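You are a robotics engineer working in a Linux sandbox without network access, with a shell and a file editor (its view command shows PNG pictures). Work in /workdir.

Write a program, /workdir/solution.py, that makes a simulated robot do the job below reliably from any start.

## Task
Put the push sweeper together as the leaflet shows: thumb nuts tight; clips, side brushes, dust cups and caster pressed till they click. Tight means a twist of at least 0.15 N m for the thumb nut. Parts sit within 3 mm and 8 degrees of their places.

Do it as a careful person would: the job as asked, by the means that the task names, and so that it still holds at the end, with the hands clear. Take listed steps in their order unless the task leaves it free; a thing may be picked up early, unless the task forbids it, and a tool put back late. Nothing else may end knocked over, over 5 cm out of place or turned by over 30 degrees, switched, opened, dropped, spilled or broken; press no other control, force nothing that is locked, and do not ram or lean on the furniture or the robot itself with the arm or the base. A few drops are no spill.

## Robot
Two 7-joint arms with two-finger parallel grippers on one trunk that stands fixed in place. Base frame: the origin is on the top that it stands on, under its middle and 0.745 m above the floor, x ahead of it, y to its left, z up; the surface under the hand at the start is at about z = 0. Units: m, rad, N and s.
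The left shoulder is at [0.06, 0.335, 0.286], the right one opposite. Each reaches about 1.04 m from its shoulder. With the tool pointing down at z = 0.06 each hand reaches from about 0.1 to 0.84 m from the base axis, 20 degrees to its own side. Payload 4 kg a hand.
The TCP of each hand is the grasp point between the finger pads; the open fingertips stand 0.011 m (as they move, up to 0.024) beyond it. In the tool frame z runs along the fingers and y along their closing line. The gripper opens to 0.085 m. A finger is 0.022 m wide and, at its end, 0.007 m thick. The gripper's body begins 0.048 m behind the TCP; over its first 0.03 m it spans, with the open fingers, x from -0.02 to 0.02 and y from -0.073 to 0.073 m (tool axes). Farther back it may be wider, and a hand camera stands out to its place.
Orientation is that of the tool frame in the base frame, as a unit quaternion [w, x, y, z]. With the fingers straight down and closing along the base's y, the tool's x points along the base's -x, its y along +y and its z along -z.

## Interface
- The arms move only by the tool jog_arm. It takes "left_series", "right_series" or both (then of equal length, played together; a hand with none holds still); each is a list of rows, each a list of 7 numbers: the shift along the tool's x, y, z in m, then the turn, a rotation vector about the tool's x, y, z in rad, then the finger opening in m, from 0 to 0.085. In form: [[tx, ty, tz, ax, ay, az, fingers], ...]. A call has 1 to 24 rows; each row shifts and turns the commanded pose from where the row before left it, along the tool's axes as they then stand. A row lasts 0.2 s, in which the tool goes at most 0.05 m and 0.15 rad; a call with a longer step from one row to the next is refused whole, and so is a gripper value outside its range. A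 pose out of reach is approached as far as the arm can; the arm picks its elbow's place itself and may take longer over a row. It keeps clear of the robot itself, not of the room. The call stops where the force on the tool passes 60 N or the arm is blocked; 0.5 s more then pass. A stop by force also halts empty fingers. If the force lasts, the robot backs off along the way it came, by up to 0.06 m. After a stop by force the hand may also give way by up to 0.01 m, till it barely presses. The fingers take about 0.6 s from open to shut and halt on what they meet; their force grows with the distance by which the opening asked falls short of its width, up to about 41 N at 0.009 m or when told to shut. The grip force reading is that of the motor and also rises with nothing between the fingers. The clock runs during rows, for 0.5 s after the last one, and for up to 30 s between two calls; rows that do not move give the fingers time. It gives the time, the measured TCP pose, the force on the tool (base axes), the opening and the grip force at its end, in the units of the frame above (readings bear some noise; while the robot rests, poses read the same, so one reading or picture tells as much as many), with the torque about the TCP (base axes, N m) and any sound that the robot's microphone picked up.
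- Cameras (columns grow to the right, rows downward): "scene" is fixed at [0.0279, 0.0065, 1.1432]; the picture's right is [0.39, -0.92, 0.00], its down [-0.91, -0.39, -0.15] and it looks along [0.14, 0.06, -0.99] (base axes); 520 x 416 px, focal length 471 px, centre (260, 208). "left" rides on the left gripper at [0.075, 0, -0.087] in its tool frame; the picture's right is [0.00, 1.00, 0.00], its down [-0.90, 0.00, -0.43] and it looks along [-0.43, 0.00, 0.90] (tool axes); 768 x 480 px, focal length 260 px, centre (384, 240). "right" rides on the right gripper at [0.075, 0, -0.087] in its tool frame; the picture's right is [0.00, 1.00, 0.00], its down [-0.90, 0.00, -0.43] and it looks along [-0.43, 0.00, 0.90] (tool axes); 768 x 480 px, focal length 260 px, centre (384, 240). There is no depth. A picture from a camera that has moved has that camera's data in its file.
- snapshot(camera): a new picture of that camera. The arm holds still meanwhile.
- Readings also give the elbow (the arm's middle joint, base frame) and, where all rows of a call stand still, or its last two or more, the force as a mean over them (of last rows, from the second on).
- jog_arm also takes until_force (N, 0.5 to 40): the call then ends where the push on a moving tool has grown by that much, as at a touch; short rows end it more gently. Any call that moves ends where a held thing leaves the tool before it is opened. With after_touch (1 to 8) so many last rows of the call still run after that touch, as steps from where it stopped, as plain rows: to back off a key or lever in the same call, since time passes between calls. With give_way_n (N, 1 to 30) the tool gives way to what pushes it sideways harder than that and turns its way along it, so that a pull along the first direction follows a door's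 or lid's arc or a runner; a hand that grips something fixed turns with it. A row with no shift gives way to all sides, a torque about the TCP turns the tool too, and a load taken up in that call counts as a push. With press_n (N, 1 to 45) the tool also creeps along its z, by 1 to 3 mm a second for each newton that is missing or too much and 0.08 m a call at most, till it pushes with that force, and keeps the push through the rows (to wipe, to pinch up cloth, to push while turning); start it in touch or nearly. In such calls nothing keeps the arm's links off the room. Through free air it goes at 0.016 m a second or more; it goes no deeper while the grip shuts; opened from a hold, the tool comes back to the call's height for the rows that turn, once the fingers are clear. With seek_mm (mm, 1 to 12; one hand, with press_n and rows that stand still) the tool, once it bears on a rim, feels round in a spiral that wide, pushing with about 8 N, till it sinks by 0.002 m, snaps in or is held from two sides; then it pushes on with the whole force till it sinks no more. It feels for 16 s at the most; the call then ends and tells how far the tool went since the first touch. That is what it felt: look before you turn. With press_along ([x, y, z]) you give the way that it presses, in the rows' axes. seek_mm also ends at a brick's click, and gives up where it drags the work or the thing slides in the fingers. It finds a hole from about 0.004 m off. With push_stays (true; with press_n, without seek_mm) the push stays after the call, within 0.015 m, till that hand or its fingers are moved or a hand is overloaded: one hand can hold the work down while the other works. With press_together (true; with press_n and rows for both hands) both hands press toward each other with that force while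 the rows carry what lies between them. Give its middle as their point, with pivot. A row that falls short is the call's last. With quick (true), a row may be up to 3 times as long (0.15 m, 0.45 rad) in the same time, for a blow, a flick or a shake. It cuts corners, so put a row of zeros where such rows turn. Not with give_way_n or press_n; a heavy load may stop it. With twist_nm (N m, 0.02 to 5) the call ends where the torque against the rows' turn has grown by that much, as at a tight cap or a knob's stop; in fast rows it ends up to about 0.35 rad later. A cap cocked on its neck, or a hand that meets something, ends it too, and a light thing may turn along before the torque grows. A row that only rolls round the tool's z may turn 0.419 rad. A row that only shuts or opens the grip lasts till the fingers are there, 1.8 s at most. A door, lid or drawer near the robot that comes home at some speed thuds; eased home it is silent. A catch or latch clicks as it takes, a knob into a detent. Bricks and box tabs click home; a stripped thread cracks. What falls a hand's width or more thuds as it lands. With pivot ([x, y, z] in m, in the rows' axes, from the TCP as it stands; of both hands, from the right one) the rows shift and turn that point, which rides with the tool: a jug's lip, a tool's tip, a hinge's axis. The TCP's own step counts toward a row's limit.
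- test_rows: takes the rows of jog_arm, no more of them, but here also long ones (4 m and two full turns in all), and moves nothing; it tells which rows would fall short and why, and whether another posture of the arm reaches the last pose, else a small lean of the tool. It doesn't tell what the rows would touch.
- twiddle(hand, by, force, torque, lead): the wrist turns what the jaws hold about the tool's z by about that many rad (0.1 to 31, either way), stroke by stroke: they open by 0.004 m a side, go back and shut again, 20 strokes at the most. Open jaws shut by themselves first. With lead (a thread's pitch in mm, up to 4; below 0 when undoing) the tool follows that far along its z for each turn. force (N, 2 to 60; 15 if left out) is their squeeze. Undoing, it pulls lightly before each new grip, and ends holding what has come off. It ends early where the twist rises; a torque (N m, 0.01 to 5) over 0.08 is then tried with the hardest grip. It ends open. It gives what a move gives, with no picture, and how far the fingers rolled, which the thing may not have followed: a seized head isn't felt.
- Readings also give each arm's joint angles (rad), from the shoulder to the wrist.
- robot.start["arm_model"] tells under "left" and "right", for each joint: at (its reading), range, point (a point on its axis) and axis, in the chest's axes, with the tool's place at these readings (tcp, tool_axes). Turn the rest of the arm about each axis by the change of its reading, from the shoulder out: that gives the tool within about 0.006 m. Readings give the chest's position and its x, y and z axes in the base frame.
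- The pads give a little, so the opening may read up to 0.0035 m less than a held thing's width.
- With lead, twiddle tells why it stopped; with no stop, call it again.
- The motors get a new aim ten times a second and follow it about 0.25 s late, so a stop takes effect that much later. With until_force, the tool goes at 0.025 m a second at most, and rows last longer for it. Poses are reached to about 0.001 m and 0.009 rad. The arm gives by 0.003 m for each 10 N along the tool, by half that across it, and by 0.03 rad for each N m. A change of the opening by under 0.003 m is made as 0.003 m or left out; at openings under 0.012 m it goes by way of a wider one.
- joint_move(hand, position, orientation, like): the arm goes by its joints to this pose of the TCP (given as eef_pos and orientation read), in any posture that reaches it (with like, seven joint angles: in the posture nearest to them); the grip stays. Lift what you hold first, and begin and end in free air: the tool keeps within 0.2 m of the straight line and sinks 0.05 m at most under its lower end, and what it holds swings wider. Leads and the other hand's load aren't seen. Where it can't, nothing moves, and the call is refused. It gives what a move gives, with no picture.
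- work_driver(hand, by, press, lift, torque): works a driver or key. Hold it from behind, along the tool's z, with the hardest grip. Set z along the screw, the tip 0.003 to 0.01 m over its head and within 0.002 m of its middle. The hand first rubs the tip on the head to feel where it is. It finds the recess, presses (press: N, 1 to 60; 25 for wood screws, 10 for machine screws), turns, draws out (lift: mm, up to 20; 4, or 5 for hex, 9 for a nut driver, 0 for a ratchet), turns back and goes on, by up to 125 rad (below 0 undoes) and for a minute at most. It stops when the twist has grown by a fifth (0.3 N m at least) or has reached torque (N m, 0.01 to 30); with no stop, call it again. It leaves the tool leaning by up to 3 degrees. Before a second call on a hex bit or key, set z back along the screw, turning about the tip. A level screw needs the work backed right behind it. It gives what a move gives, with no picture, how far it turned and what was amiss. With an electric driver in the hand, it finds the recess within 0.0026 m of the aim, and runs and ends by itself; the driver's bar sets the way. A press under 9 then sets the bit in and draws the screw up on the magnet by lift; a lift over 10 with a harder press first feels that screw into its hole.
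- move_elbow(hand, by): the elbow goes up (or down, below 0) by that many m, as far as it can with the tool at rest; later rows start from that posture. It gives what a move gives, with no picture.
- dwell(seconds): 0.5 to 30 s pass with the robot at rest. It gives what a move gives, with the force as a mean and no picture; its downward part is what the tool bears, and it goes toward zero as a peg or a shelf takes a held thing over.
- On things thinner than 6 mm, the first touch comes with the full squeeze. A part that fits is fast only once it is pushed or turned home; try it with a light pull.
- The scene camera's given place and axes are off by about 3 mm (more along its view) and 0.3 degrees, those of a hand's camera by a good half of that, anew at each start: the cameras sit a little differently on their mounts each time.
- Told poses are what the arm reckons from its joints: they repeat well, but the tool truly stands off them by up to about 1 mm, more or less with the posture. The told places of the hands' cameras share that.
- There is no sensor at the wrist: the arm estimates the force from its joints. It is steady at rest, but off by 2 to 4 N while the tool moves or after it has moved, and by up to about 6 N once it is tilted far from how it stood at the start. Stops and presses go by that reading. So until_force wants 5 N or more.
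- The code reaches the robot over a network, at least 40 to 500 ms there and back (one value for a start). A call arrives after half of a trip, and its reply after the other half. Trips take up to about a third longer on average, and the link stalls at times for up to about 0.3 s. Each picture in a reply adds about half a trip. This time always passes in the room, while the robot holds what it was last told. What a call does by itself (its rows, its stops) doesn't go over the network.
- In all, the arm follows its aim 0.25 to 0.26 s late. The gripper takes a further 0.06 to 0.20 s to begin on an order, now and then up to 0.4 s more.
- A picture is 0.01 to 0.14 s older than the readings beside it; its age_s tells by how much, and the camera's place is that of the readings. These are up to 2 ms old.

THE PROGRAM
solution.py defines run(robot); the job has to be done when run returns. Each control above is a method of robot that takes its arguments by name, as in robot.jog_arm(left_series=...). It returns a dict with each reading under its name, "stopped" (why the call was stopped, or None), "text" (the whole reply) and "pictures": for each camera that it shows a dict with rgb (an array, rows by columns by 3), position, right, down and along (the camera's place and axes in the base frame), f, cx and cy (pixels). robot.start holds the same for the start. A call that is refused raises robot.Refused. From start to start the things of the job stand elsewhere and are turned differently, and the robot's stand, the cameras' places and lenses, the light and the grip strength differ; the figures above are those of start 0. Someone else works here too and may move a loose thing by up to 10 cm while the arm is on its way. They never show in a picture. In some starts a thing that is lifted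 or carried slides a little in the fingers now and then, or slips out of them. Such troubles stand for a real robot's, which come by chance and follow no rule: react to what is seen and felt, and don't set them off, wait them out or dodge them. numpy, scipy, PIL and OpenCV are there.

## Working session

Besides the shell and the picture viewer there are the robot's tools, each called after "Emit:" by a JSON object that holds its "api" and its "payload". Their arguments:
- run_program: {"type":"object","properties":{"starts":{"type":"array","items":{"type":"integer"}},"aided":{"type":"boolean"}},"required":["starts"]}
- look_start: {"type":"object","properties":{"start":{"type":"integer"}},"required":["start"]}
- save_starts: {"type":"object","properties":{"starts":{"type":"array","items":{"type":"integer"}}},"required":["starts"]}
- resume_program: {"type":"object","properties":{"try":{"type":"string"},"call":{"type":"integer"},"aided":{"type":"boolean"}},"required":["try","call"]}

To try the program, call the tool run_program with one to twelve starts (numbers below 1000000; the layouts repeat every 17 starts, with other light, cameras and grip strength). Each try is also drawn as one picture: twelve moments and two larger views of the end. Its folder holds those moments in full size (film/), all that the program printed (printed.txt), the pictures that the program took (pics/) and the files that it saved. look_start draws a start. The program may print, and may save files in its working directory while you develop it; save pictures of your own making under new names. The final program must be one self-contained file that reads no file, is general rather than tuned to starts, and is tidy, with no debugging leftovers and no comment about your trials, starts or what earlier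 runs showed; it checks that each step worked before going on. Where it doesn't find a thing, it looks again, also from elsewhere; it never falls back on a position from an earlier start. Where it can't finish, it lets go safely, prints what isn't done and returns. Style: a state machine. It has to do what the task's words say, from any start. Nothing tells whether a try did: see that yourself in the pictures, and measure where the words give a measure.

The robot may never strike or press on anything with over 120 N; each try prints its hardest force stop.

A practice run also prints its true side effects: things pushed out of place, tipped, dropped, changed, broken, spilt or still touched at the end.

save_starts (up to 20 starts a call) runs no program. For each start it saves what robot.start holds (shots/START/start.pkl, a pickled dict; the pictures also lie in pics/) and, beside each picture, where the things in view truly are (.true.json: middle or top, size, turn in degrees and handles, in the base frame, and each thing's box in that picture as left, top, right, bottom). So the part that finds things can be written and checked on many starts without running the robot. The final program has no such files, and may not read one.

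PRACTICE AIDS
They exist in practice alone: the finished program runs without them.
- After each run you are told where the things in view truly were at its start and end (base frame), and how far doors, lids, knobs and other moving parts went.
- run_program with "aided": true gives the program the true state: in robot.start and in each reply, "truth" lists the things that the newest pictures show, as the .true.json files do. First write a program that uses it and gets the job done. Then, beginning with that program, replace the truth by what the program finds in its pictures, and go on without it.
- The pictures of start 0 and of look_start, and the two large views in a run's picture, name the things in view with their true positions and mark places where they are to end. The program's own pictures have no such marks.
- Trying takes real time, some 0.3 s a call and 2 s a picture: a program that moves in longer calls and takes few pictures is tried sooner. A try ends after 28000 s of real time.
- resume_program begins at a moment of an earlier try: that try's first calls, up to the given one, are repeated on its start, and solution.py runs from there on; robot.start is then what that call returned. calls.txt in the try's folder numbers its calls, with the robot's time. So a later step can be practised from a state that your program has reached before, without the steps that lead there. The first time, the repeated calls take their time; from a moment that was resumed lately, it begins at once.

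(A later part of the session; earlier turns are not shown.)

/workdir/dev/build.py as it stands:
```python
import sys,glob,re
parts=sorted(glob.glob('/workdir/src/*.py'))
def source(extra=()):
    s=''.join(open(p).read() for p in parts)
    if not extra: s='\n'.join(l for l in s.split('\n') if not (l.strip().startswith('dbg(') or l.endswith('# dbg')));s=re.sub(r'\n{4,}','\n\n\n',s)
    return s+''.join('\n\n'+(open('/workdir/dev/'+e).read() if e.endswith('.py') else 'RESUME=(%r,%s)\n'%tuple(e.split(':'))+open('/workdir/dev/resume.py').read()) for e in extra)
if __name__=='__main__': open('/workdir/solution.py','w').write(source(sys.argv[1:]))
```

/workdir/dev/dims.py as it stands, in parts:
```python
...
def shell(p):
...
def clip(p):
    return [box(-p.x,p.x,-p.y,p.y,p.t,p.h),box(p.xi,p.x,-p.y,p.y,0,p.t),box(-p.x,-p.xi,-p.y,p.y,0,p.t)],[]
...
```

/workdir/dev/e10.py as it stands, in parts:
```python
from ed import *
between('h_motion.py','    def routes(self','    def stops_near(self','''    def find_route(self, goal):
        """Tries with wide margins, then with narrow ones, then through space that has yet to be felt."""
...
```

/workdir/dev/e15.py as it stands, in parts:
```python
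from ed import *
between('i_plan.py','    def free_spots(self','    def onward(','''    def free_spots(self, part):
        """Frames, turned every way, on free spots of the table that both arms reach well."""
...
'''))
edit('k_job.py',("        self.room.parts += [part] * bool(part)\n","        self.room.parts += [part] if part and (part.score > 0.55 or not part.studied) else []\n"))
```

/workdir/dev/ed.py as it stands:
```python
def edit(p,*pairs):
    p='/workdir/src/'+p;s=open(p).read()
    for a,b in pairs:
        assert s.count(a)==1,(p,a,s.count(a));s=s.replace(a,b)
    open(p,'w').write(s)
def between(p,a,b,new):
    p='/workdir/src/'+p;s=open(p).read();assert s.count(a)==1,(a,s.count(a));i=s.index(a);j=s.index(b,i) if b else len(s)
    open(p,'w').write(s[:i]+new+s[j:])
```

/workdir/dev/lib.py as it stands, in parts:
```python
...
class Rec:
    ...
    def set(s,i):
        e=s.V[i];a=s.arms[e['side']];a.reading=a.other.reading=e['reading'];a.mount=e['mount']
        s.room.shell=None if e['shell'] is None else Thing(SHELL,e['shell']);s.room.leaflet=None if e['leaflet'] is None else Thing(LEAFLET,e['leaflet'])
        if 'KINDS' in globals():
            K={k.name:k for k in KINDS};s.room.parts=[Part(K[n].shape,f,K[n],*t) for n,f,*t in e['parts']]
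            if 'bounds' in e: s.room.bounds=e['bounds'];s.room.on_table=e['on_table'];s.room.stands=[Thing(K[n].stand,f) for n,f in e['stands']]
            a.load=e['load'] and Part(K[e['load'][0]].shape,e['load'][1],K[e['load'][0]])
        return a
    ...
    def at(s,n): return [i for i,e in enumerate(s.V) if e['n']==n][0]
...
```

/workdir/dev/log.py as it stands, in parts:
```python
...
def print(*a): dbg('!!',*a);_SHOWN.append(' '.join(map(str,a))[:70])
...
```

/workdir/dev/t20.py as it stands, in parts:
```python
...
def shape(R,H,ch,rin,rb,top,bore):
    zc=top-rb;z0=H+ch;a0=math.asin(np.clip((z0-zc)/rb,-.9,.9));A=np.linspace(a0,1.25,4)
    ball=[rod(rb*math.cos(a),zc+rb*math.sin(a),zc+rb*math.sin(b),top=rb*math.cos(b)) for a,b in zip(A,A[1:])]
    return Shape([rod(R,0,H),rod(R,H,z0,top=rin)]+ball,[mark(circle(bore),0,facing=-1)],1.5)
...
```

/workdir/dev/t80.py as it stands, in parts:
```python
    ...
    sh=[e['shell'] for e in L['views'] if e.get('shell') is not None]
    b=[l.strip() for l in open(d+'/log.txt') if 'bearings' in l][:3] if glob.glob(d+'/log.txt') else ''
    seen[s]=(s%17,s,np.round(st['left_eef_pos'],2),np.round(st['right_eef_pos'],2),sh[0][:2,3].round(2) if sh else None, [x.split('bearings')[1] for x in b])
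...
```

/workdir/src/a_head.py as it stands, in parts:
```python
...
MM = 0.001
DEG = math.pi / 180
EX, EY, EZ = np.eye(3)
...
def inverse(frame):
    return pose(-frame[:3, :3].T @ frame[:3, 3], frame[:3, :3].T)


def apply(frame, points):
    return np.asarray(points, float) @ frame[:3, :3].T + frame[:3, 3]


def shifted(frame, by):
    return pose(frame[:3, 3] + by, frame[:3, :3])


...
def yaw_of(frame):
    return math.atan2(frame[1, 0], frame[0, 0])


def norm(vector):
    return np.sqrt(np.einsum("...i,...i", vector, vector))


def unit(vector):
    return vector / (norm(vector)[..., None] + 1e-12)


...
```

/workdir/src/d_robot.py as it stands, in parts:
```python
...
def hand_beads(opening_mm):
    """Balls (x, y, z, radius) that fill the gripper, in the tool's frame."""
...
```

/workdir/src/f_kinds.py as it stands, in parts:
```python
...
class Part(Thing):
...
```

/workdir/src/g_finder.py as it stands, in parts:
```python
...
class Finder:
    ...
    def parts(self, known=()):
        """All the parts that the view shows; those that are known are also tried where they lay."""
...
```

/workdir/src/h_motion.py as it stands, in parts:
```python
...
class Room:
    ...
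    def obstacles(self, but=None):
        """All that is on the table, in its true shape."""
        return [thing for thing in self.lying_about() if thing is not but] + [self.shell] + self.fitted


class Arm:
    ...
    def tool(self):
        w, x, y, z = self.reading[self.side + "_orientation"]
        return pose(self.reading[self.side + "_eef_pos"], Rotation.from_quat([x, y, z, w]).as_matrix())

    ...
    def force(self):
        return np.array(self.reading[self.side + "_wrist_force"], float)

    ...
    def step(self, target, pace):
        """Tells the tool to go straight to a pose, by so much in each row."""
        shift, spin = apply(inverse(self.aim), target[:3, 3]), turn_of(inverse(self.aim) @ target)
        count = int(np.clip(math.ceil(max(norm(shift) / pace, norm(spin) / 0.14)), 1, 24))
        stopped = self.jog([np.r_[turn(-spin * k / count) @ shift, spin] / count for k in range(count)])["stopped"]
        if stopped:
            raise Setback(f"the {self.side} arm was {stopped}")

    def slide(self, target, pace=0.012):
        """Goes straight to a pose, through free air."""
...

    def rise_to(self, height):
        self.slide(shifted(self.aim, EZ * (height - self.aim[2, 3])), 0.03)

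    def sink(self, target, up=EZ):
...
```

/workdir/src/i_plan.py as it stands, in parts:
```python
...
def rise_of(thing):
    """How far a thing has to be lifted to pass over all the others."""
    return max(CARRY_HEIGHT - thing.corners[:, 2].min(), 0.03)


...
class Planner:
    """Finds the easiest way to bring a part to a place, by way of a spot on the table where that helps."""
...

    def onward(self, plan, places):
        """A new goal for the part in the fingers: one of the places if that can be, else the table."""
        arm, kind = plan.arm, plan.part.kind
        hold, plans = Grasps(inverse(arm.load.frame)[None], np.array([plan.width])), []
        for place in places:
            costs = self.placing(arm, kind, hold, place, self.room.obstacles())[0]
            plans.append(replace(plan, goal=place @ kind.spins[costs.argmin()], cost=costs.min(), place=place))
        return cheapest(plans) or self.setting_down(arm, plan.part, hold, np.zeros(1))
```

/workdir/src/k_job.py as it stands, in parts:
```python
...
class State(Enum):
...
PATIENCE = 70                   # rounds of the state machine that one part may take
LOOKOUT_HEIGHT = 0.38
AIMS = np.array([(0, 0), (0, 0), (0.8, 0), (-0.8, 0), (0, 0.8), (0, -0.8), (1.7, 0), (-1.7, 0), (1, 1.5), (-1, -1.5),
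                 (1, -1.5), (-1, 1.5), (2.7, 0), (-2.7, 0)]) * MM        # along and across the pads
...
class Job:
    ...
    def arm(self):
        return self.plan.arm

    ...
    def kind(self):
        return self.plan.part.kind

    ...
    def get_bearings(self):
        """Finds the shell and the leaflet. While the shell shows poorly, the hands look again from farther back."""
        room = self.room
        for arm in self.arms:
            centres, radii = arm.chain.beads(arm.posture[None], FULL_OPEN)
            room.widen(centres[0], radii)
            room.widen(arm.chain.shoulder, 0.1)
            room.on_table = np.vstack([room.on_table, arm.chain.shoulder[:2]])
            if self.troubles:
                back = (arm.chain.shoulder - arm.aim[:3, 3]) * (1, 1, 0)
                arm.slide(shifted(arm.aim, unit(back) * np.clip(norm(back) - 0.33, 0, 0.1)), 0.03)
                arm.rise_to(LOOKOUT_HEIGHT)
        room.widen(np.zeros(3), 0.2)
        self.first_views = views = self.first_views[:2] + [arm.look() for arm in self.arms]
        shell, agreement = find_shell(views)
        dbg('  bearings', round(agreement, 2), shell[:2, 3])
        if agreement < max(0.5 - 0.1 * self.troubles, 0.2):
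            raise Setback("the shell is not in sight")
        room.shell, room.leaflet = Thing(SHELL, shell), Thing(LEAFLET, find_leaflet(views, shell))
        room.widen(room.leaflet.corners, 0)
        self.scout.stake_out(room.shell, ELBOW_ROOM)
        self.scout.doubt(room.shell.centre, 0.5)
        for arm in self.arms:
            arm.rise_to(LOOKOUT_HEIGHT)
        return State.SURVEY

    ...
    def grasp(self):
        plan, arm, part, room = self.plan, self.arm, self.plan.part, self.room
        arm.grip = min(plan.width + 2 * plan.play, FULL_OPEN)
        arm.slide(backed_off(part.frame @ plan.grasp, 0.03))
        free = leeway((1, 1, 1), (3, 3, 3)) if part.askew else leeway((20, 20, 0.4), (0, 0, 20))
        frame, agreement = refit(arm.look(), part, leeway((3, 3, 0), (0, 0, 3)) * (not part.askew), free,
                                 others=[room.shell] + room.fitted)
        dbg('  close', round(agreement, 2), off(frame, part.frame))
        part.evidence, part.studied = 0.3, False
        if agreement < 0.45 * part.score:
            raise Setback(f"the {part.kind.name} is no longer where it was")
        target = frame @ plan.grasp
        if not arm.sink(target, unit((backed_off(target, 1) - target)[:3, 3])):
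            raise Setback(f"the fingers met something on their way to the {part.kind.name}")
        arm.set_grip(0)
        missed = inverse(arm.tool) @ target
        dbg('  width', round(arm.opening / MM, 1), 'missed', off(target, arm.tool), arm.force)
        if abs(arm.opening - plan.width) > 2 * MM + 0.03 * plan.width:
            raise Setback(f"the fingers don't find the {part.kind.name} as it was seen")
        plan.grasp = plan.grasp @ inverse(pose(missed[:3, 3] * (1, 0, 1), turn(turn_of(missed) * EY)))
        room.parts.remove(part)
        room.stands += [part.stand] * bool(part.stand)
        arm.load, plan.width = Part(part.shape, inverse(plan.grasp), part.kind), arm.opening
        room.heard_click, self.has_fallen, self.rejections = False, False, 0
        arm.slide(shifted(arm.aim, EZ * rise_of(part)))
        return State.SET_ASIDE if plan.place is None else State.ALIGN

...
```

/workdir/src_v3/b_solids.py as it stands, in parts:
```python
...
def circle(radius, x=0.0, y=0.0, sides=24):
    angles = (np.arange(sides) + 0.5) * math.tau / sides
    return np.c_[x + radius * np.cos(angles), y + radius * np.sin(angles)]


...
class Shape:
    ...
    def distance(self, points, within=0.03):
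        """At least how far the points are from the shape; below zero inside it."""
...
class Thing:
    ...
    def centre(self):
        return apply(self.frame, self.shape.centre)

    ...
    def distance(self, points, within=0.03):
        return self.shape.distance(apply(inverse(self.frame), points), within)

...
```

View /workdir/v/a.png

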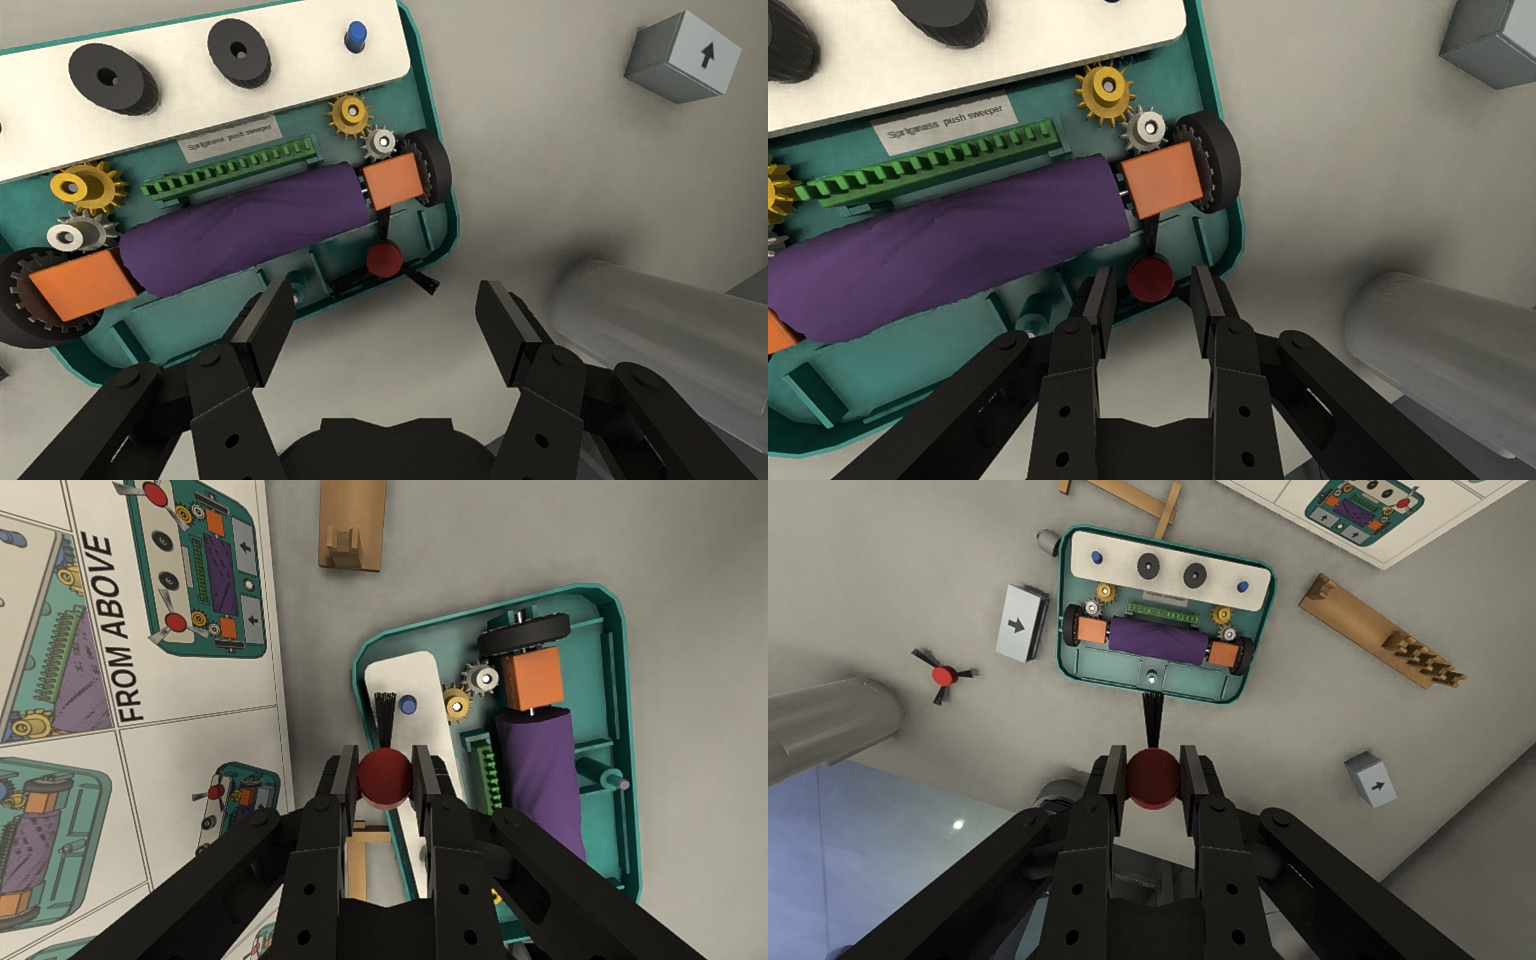

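```bash
cd /workdir/dev; python - <<'E'
from ed import *
edit('h_motion.py',('''    def rise_to(self, height):
        self.slide(shifted(self.aim, EZ * (height - self.aim[2, 3])), 0.03)
''','''    def draw_in(self, reach):
        """Raises the hand over all things, and brings it within this reach of its shoulder."""
        out = (self.aim[:3, 3] - self.chain.shoulder) * (1, 1, 0)
        self.slide(shifted(self.aim, EZ * (0.38 - self.aim[2, 3]) - unit(out) * max(norm(out) - reach, 0)), 0.03)
'''))
edit('k_job.py',("LOOKOUT_HEIGHT = 0.38\n",""),
('''                back = (arm.chain.shoulder - arm.aim[:3, 3]) * (1, 1, 0)
                arm.slide(shifted(arm.aim, unit(back) * np.clip(norm(back) - 0.33, 0, 0.1)), 0.03)
                arm.rise_to(LOOKOUT_HEIGHT)
''','''                arm.draw_in(max(0.55 - 0.08 * self.troubles, 0.3))
'''),("            arm.rise_to(LOOKOUT_HEIGHT)\n","            arm.draw_in(0.55)\n"),
('''        arm.slide(shifted(arm.aim, EZ * rise_of(part)))
        return State.SET_ASIDE if''','''        if part.askew:
            arm.step(shifted(arm.aim, self.planner.way_out(arm)), 2 * MM)
        arm.slide(shifted(arm.aim, EZ * rise_of(arm.carried)))
        return State.SET_ASIDE if'''))
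edit('i_plan.py',('''    def onward(self, plan, places):''','''    def way_out(self, arm):
        """The shift after which the part in the fingers can rise without catching under anything."""
        part, hand = arm.carried, hand_beads(round(arm.opening / MM))
        things = [thing for thing in self.room.obstacles() if thing.distance(part.centre[None], 0.1)[0] < 0.1]
        points = np.vstack([apply(part.frame, part.shape.points[::2]), apply(arm.tool, hand[:, :3])])
        radii = np.r_[np.zeros(len(points) - len(hand)), hand[:, 3]]

        def catching(shift):
            path = np.vstack([np.outer(np.linspace(0.2, 1, 5), shift), shift + np.outer(np.arange(3, 46, 3), EZ * MM)])
            swept = (points + path[:, None]).reshape(-1, 3)
            gaps = np.min([thing.distance(swept) for thing in things] + [swept[:, 2]], 0).reshape(len(path), -1) - radii
            return np.maximum(-gaps.min(1) - 0.3 * MM, 0).sum() + 0.1 * norm(shift[:2])

        return min([EZ * 0.01] + [np.r_[spot, up] * MM for out in (5, 10, 17) for up in (3, 8, 14)
                                  for spot in circle(out, sides=8)], key=catching)

    def onward(self, plan, places):'''))
E
cat > t81.py <<'E'
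from lib import *
import re
for d in sorted(glob.glob('/workdir/runs/0[23]*')):
    try: lines=open(d+'/log.txt').read().split('\n')
    except Exception: continue
    if not any('askew' in l for l in lines): continue
    R=None
    for k,l in enumerate(lines):
        if '  close' in l and k+1<len(lines) and 'width' in lines[k+1] and '!!' not in lines[k+2]:
            n=int(l[1:l.index(']')]);m=int(lines[k+1][1:lines[k+1].index(']')])
            R=R or Rec(d.split('/')[-1])
            try: a=R.set(R.at(n))
            except Exception as e: continue
            if not any(p.askew for p in R.room.loose): continue
            a.reading={**a.reading,**R.log['calls'][m-1][2]}
            p=min(R.room.loose,key=lambda p:norm(p.centre-a.tool[:3,3]))
            if not p.askew: continue
            R.room.parts.remove(p);a.load=Part(p.shape,inverse(a.tool)@p.frame,p.kind)
            t=time.time();w=Planner(R.room,list(R.arms.values())).way_out(a)
            f0=a.force[2];f1=R.log['calls'][m][2].get(a.side+'_wrist_force',[0,0,0])[2]
            print(d[-14:],n,p.kind.name,(apply(inverse(R.room.shell.frame),p.centre)/MM).round(),round(p.score,2),'way',(w@R.room.shell.frame[:3,:3]/MM).round(),round(f1-f0,1),round(time.time()-t,1))
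E
python t81.py
```

```text
ns/023_start74 1432 dust cup [-69. -61.  26.] 0.79 way [ 0. -0. 10.] -0.3 2.3
ns/024_start61 323 roller [ 141. -214.   46.] 0.67 way [ 2.  5. 14.] 0.6 1.1
ns/028_start87 756 cover [86.  1. 27.] 0.84 way [-0.  0. 10.] -0.8 5.3
ns/028_start87 797 cover [ 132. -166.   21.] 0.51 way [-0.  0. 10.] -1.6 0.8
s/029_start106 252 large gear [  79. -153.   28.] 0.65 way [ 0. -0. 10.] -3.1 4.0
s/029_start107 536 cover [ 96. -16.  34.] 0.77 way [-0. -0. 10.] 1.0 3.0
30_start682426 1061 side brush [-75. -69.  15.] 0.77 way [-5.  2. 14.] -5.4 2.9
```

```bash
cd /workdir; cat dev/resume.py; sed -n '1052,1062p' runs/030_start682426/calls.txt; python dev/build.py log.py 030_start682426:1059
```

```text
import json as _json
class _Rb:
    def __init__(s,robot,start): s.r=robot;s.start=start
    def __getattr__(s,k): return getattr(s.r,k)
def resumed_job(robot):
    run_,n=RESUME;log=pickle.load(open(f'/workdir/runs/{run_}/log.pkl','rb'))
    reading=dict(log['start'])
    for c,a,r in log['calls'][:n]: reading.update(r)
    LOG['start']=log['start'];LOG['calls']+=log['calls'][:n]
    job=Job(_Rb(robot,reading));room=job.room;K={k.name:k for k in KINDS}
    e=next(e for e in log['views'] if e['n']>n)
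    room.shell,room.leaflet=Thing(SHELL,e['shell']),Thing(LEAFLET,e['leaflet'])
    room.parts=[Part(K[k].shape,f,K[k],*t) for k,f,*t in e['parts']]
    room.bounds,room.on_table=e['bounds'],e['on_table'];room.stands=[Thing(K[k].stand,f) for k,f in e['stands']]
    for k in KINDS: room.open_places[k]=[p for p in k.places if not any(q.fitted and q.kind is k and norm(q.frame[:3,3]-p[:3,3])<0.005 for q in room.parts)]
    for a in job.arms:
        vs=[v for v in log['views'] if v['side']==a.side and v['n']<=e['n']]
        a.mount,a.calibrated=[v for v in log['views'] if v['side']==a.side][-1]['mount'],True
        def T(r,s=a.side): w,x,y,z=r[s+'_orientation'];return pose(r[s+'_eef_pos'],Rotation.from_quat([x,y,z,w]).as_matrix())
        a.camera_offsets=[np.array(v['pos'])-apply(T(v['reading']),CAMERA[:3,3]) for v in vs]
        a.grip=a.opening
    job.scout.surroundings=LEAST_ROOM
    return job
def _run(robot): resumed_job(robot).run(State.CHOOSE)
1052 2079.3 s snapshot
1053 2096.6 s joint_move
1054 2097.0 s snapshot
1055 2113.7 s joint_move
1056 2118.3 s joint_move
1057 2122.0 s joint_move
1058 2125.7 s joint_move
1059 2126.0 s snapshot
1060 2129.1 s jog_arm
1061 2129.4 s snapshot
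1062 2131.0 s jog_arm
```

```bash
cd /workdir; python dev/build.py log.py 030_start682426:1054; tail -3 solution.py | cut -c1-100
```

```text
    job.scout.surroundings=LEAST_ROOM
    return job
def _run(robot): resumed_job(robot).run(State.CHOOSE)
```

Emit:
{"api": "resume_program", "payload": {"try": "030_start682426", "call": 1054}}

```text
start 682426: the program ran to its end; ended at 2682 s after 274 calls; force stops 0; side effects: none; picture: runs/031_start682426/film.png
truly, at the start (base frame, m): sweeper shell middle [0.289, -0.072, 0.023], turned -90.0 degrees; small gear middle [0.149, 0.125, 0.01], turned -150.0 degrees; middle gear middle [0.371, 0.224, 0.01], turned 149.0 degrees; sweeper wheel middle [0.452, -0.374, 0.033], turned -94.0 degrees; small gear middle [0.306, -0.554, 0.01], turned 132.0 degrees; middle gear middle [0.6, -0.32, 0.01], turned 162.0 degrees; sweeper wheel middle [0.447, -0.426, 0.033], turned -94.0 degrees; brush roller middle [0.461, -0.268, 0.033], turned -94.0 degrees; lint comb middle [0.493, 0.319, 0.019], turned 7.0 degrees; gear cover middle [0.457, 0.069, 0.013], turned -95.0 degrees; axle clip middle [0.285, 0.354, 0.008], turned 19.0 degrees; dust cup middle [0.274, 0.137, 0.017], turned -180.0 degrees; thumb nut middle [0.143, 0.376, 0.008], turned -40.0 degrees; side brush middle [0.162, 0.237, 0.009], turned -31.0 degrees; axle clip middle [0.488, -0.483, 0.008], turned 105.0 degrees; dust cup middle [0.265, -0.46, 0.017], turned -122.0 degrees
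truly, at the end (base frame, m): sweeper shell middle [0.274, -0.074, 0.023], turned -94.0 degrees; small gear middle [0.273, -0.164, 0.021], turned -157.0 degrees; middle gear middle [0.307, -0.001, 0.021], turned 51.0 degrees; large gear middle [0.328, -0.165, 0.03], turned 69.0 degrees; sweeper wheel middle [0.246, -0.184, 0.031], turned -94.0 degrees; small gear middle [0.286, 0.015, 0.021], turned 58.0 degrees; middle gear middle [0.296, -0.152, 0.021], turned -33.0 degrees; large gear middle [0.341, 0.007, 0.03], turned 138.0 degrees; sweeper wheel middle [0.263, 0.039, 0.031], turned -95.0 degrees; brush roller middle [0.255, -0.072, 0.031], turned 85.0 degrees; lint comb middle [0.289, -0.075, 0.023], turned 86.0 degrees; gear cover middle [0.334, -0.079, 0.034], turned 86.0 degrees; axle clip middle [0.261, 0.011, 0.037], turned 85.0 degrees; dust cup middle [0.2, -0.133, 0.021], turned -94.0 degrees; thumb nut middle [0.332, -0.106, 0.045], turned -174.0 degrees; side brush middle [0.347, 0.001, 0.047], turned -139.0 degrees
2 msgs: GRASP: the caster has slipped out | the sweeper is put together cpu 70
```

```bash
cd /workdir; head -24 runs/031_start682426/log.txt | cut -c1-170; grep -n "  shell \|!!" runs/031_start682426/log.txt; cd dev; python - <<'E'
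from lib import *
L=pickle.load(open('/workdir/runs/031_start682426/log.pkl','rb'))
for i in range(1066,1078):
    c,a,r=L['calls'][i]
    if 'right_eef_pos' in r: print(i+1,c,np.round(r['right_eef_pos'],3),np.round(r['right_wrist_force'],1),round(r['time'],1),round(r['right_width']*1000,1))
for e in L['views'][:6]: print(e['n'],e['shell'][:2,3],yaw_of(e['shell'])/DEG)
E
```

```text
[1054] CHOOSE 2096.6
[1054] PLAN side brush right 2.95 staged [ 0.206 -0.133  0.015] w 27.8 lean 21 15
[1054] APPROACH 2096.6
[1059]   notice ['dust cu0.84^']
[1059]   seen 0 True [0. 0. 0.] [0. 0. 0.]
[1059] GRASP 2123.0
[1061]   close 0.74 [ 0.42 -0.29  0.49] [ 0.1 -0.5  0.1]
[1071]   width 27.7 missed [ 0.02 -0.05 -0.86] [0.1 0.1 0. ] [-0.1  0.6  1.3]
[1073] SET_ASIDE 2147.5
[1075]   load 0.32 0.44 [1.  0.2 0.1] 7.9 27.7 
[1075]   settled 0.46 [1.1 0.1 0.5] [-0.1 -3.1 -1. ]
[1075]   shell 0.67 0.73 [-10.88  -6.59  -0.37] [-0.1  0.  -2.3]
[1075]   notice []
[1081]     blocked 2.8 [-0.5 -0.5  8. ] to go 3.0
[1087]   notice ['side br0.91']
[1087] CHOOSE 2168.7
[1087] PLAN side brush right 0.25 [ 0.061 -0.087  0.039] [ 0.441 -0.068  0.008] w 27.8 lean 0 0
[1087] APPROACH 2168.7
[1089]   notice ['side br0.90']
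[1089]   seen 0.9 True [ 0.15  0.48 -0.  ] [ 0. -0.  0.]
[1089] GRASP 2188.0
[1091]   close 0.84 [-0.05  0.26 -0.05] [ 0. -0.  0.]
[1100]   width 28.1 missed [-0.14 -0.17 -0.67] [-0.2  0.1 -0.2] [1.1 0.8 1.8]
[1101] ALIGN 2205.3
12:[1075]   shell 0.67 0.73 [-10.88  -6.59  -0.37] [-0.1  0.  -2.3]
67:[1151]   shell 0.38 0.55 [-0.73 -0.9  -0.07] [-0.1  0.1 -0.1]
77:[1170] !! GRASP: the caster has slipped out
179:[1328] !! the sweeper is put together
1067 jog_arm [ 0.213 -0.126  0.045] [0.2 1.5 1.2] 2135.7 37.6
1068 jog_arm [ 0.212 -0.126  0.042] [1.  2.  0.7] 2136.9 37.6
1069 jog_arm [ 0.212 -0.127  0.038] [0.8 1.1 1.1] 2138.2 37.6
1070 jog_arm [ 0.212 -0.128  0.035] [0.  0.5 1.2] 2139.4 37.6
1071 jog_arm [ 0.212 -0.128  0.035] [-0.1  0.6  1.3] 2140.9 27.7
1072 jog_arm [ 0.207 -0.126  0.048] [ 1.7  1.3 -3.3] 2145.6 27.7
1073 jog_arm [ 0.206 -0.126  0.106] [ 1.4  3.  -0.2] 2147.5 27.7
1074 joint_move [ 0.44  -0.073  0.102] [0.8 0.7 0.5] 2150.5 27.7
1076 jog_arm [ 0.44  -0.07   0.045] [0.5 4.  4.4] 2154.4 27.7
1077 jog_arm [ 0.44  -0.074  0.042] [0.6 3.3 4.2] 2155.4 27.7
1078 jog_arm [ 0.441 -0.074  0.039] [0.6 2.8 5.2] 2156.7 27.7
1059 [ 0.284 -0.068] -2.7057728267686905
1061 [ 0.284 -0.067] -2.380392666168758
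1075 [ 0.284 -0.067] -2.380392666168758
1087 [ 0.273 -0.073] -4.705606478282275
1089 [ 0.273 -0.073] -4.694055978582692
1091 [ 0.273 -0.073] -4.663294663670748
```

```bash
cd /workdir/dev; python - <<'E'
from ed import *
between('i_plan.py','    def way_out(self, arm):','    def onward(self','''    def way_out(self, arm):
        """The shift after which the part in the fingers can rise without catching under anything."""
        part, hand = arm.carried, hand_beads(round(arm.opening / MM))
        things = [thing for thing in self.room.obstacles() if thing.distance(part.centre[None], 0.1)[0] < 0.1]
        points = np.vstack([apply(part.frame, part.shape.points[::2]), apply(arm.tool, hand[:, :3])])
        radii = np.r_[np.zeros(len(points) - len(hand)), hand[:, 3]]

        def catching(shift):
            path = np.vstack([np.outer(np.linspace(0.2, 1, 5), shift), shift + np.outer(np.arange(3, 46, 3), EZ * MM)])
            swept = (points + path[:, None]).reshape(-1, 3)
            gaps = [(thing.distance(swept).reshape(len(path), -1) - radii).min(1) for thing in things]
            return np.maximum(1.5 * MM - np.array(gaps), 0).sum() + 0.3 * norm(shift[:2])

        return min([EZ * 0.02] + [np.r_[spot, up] * MM for out in (6, 12, 20) for up in (6, 12, 20)
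                                  for spot in circle(out, sides=8)], key=catching)

''')
E
python t81.py
```

```text
ns/023_start74 1432 dust cup [-69. -61.  26.] 0.79 way [ 0. -0. 20.] -0.3 2.1
ns/024_start61 323 roller [ 141. -214.   46.] 0.67 way [ 0.  0. 20.] 0.6 1.0
ns/028_start87 756 cover [86.  1. 27.] 0.84 way [ 2. -6. 20.] -0.8 4.7
ns/028_start87 797 cover [ 132. -166.   21.] 0.51 way [-0.  0. 20.] -1.6 0.7
s/029_start106 252 large gear [  79. -153.   28.] 0.65 way [ 0. -0. 20.] -3.1 4.5
s/029_start107 536 cover [ 96. -16.  34.] 0.77 way [-0. -0. 20.] 1.0 2.5
30_start682426 1061 side brush [-75. -69.  15.] 0.77 way [-6.  2. 20.] -5.4 3.0
```

```bash
cd /workdir/dev; python - <<'E'
from ed import *
between('i_plan.py','        def catching(shift):','    def onward(self','''        def catching(shift):
            lengths = np.arange(2.5, 50, 2.5)[:, None] * MM
            path = np.minimum(lengths, norm(shift)) * unit(shift) + np.maximum(lengths - norm(shift), 0) * EZ
            swept = (points + path[:, None]).reshape(-1, 3)
            gaps = np.array([(thing.distance(swept).reshape(len(path), -1) - radii).min(1) for thing in things])
            return np.sum(np.maximum(1 - gaps / MM, 0) ** 2) + 0.3 * norm(shift[:2]) / MM

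        return min([EZ * 0.01] + [np.r_[spot, up] * MM for out in (6, 12, 20) for up in (3, 8, 15)
                                  for spot in circle(out, sides=8)], key=catching)

''')
E
python t81.py
```

```text
ns/023_start74 1432 dust cup [-69. -61.  26.] 0.79 way [ 0. -0. 10.] -0.3 2.3
ns/024_start61 323 roller [ 141. -214.   46.] 0.67 way [ 0.  0. 10.] 0.6 1.2
ns/028_start87 756 cover [86.  1. 27.] 0.84 way [-0.  0. 10.] -0.8 5.3
ns/028_start87 797 cover [ 132. -166.   21.] 0.51 way [-0.  0. 10.] -1.6 0.7
s/029_start106 252 large gear [  79. -153.   28.] 0.65 way [ 0. -0. 10.] -3.1 5.0
s/029_start107 536 cover [ 96. -16.  34.] 0.77 way [-0. -0. 10.] 1.0 3.1
30_start682426 1061 side brush [-75. -69.  15.] 0.77 way [-5. -3. 15.] -5.4 2.8
```

```bash
cd /workdir; python dev/build.py; awk 'length>120{print length": "FNR": "$0}' solution.py | cut -c1-200; python dev/build.py log.py; python -c "
import random;random.seed(32)
print([17*random.randrange(100,58000)+l for l in (0,1,2,3,4,5,6,6,10,13,7,8)])"
```

```text
[87941, 239684, 162845, 339408, 779743, 266633, 554580, 28787, 804127, 44655, 113380, 363468]
```

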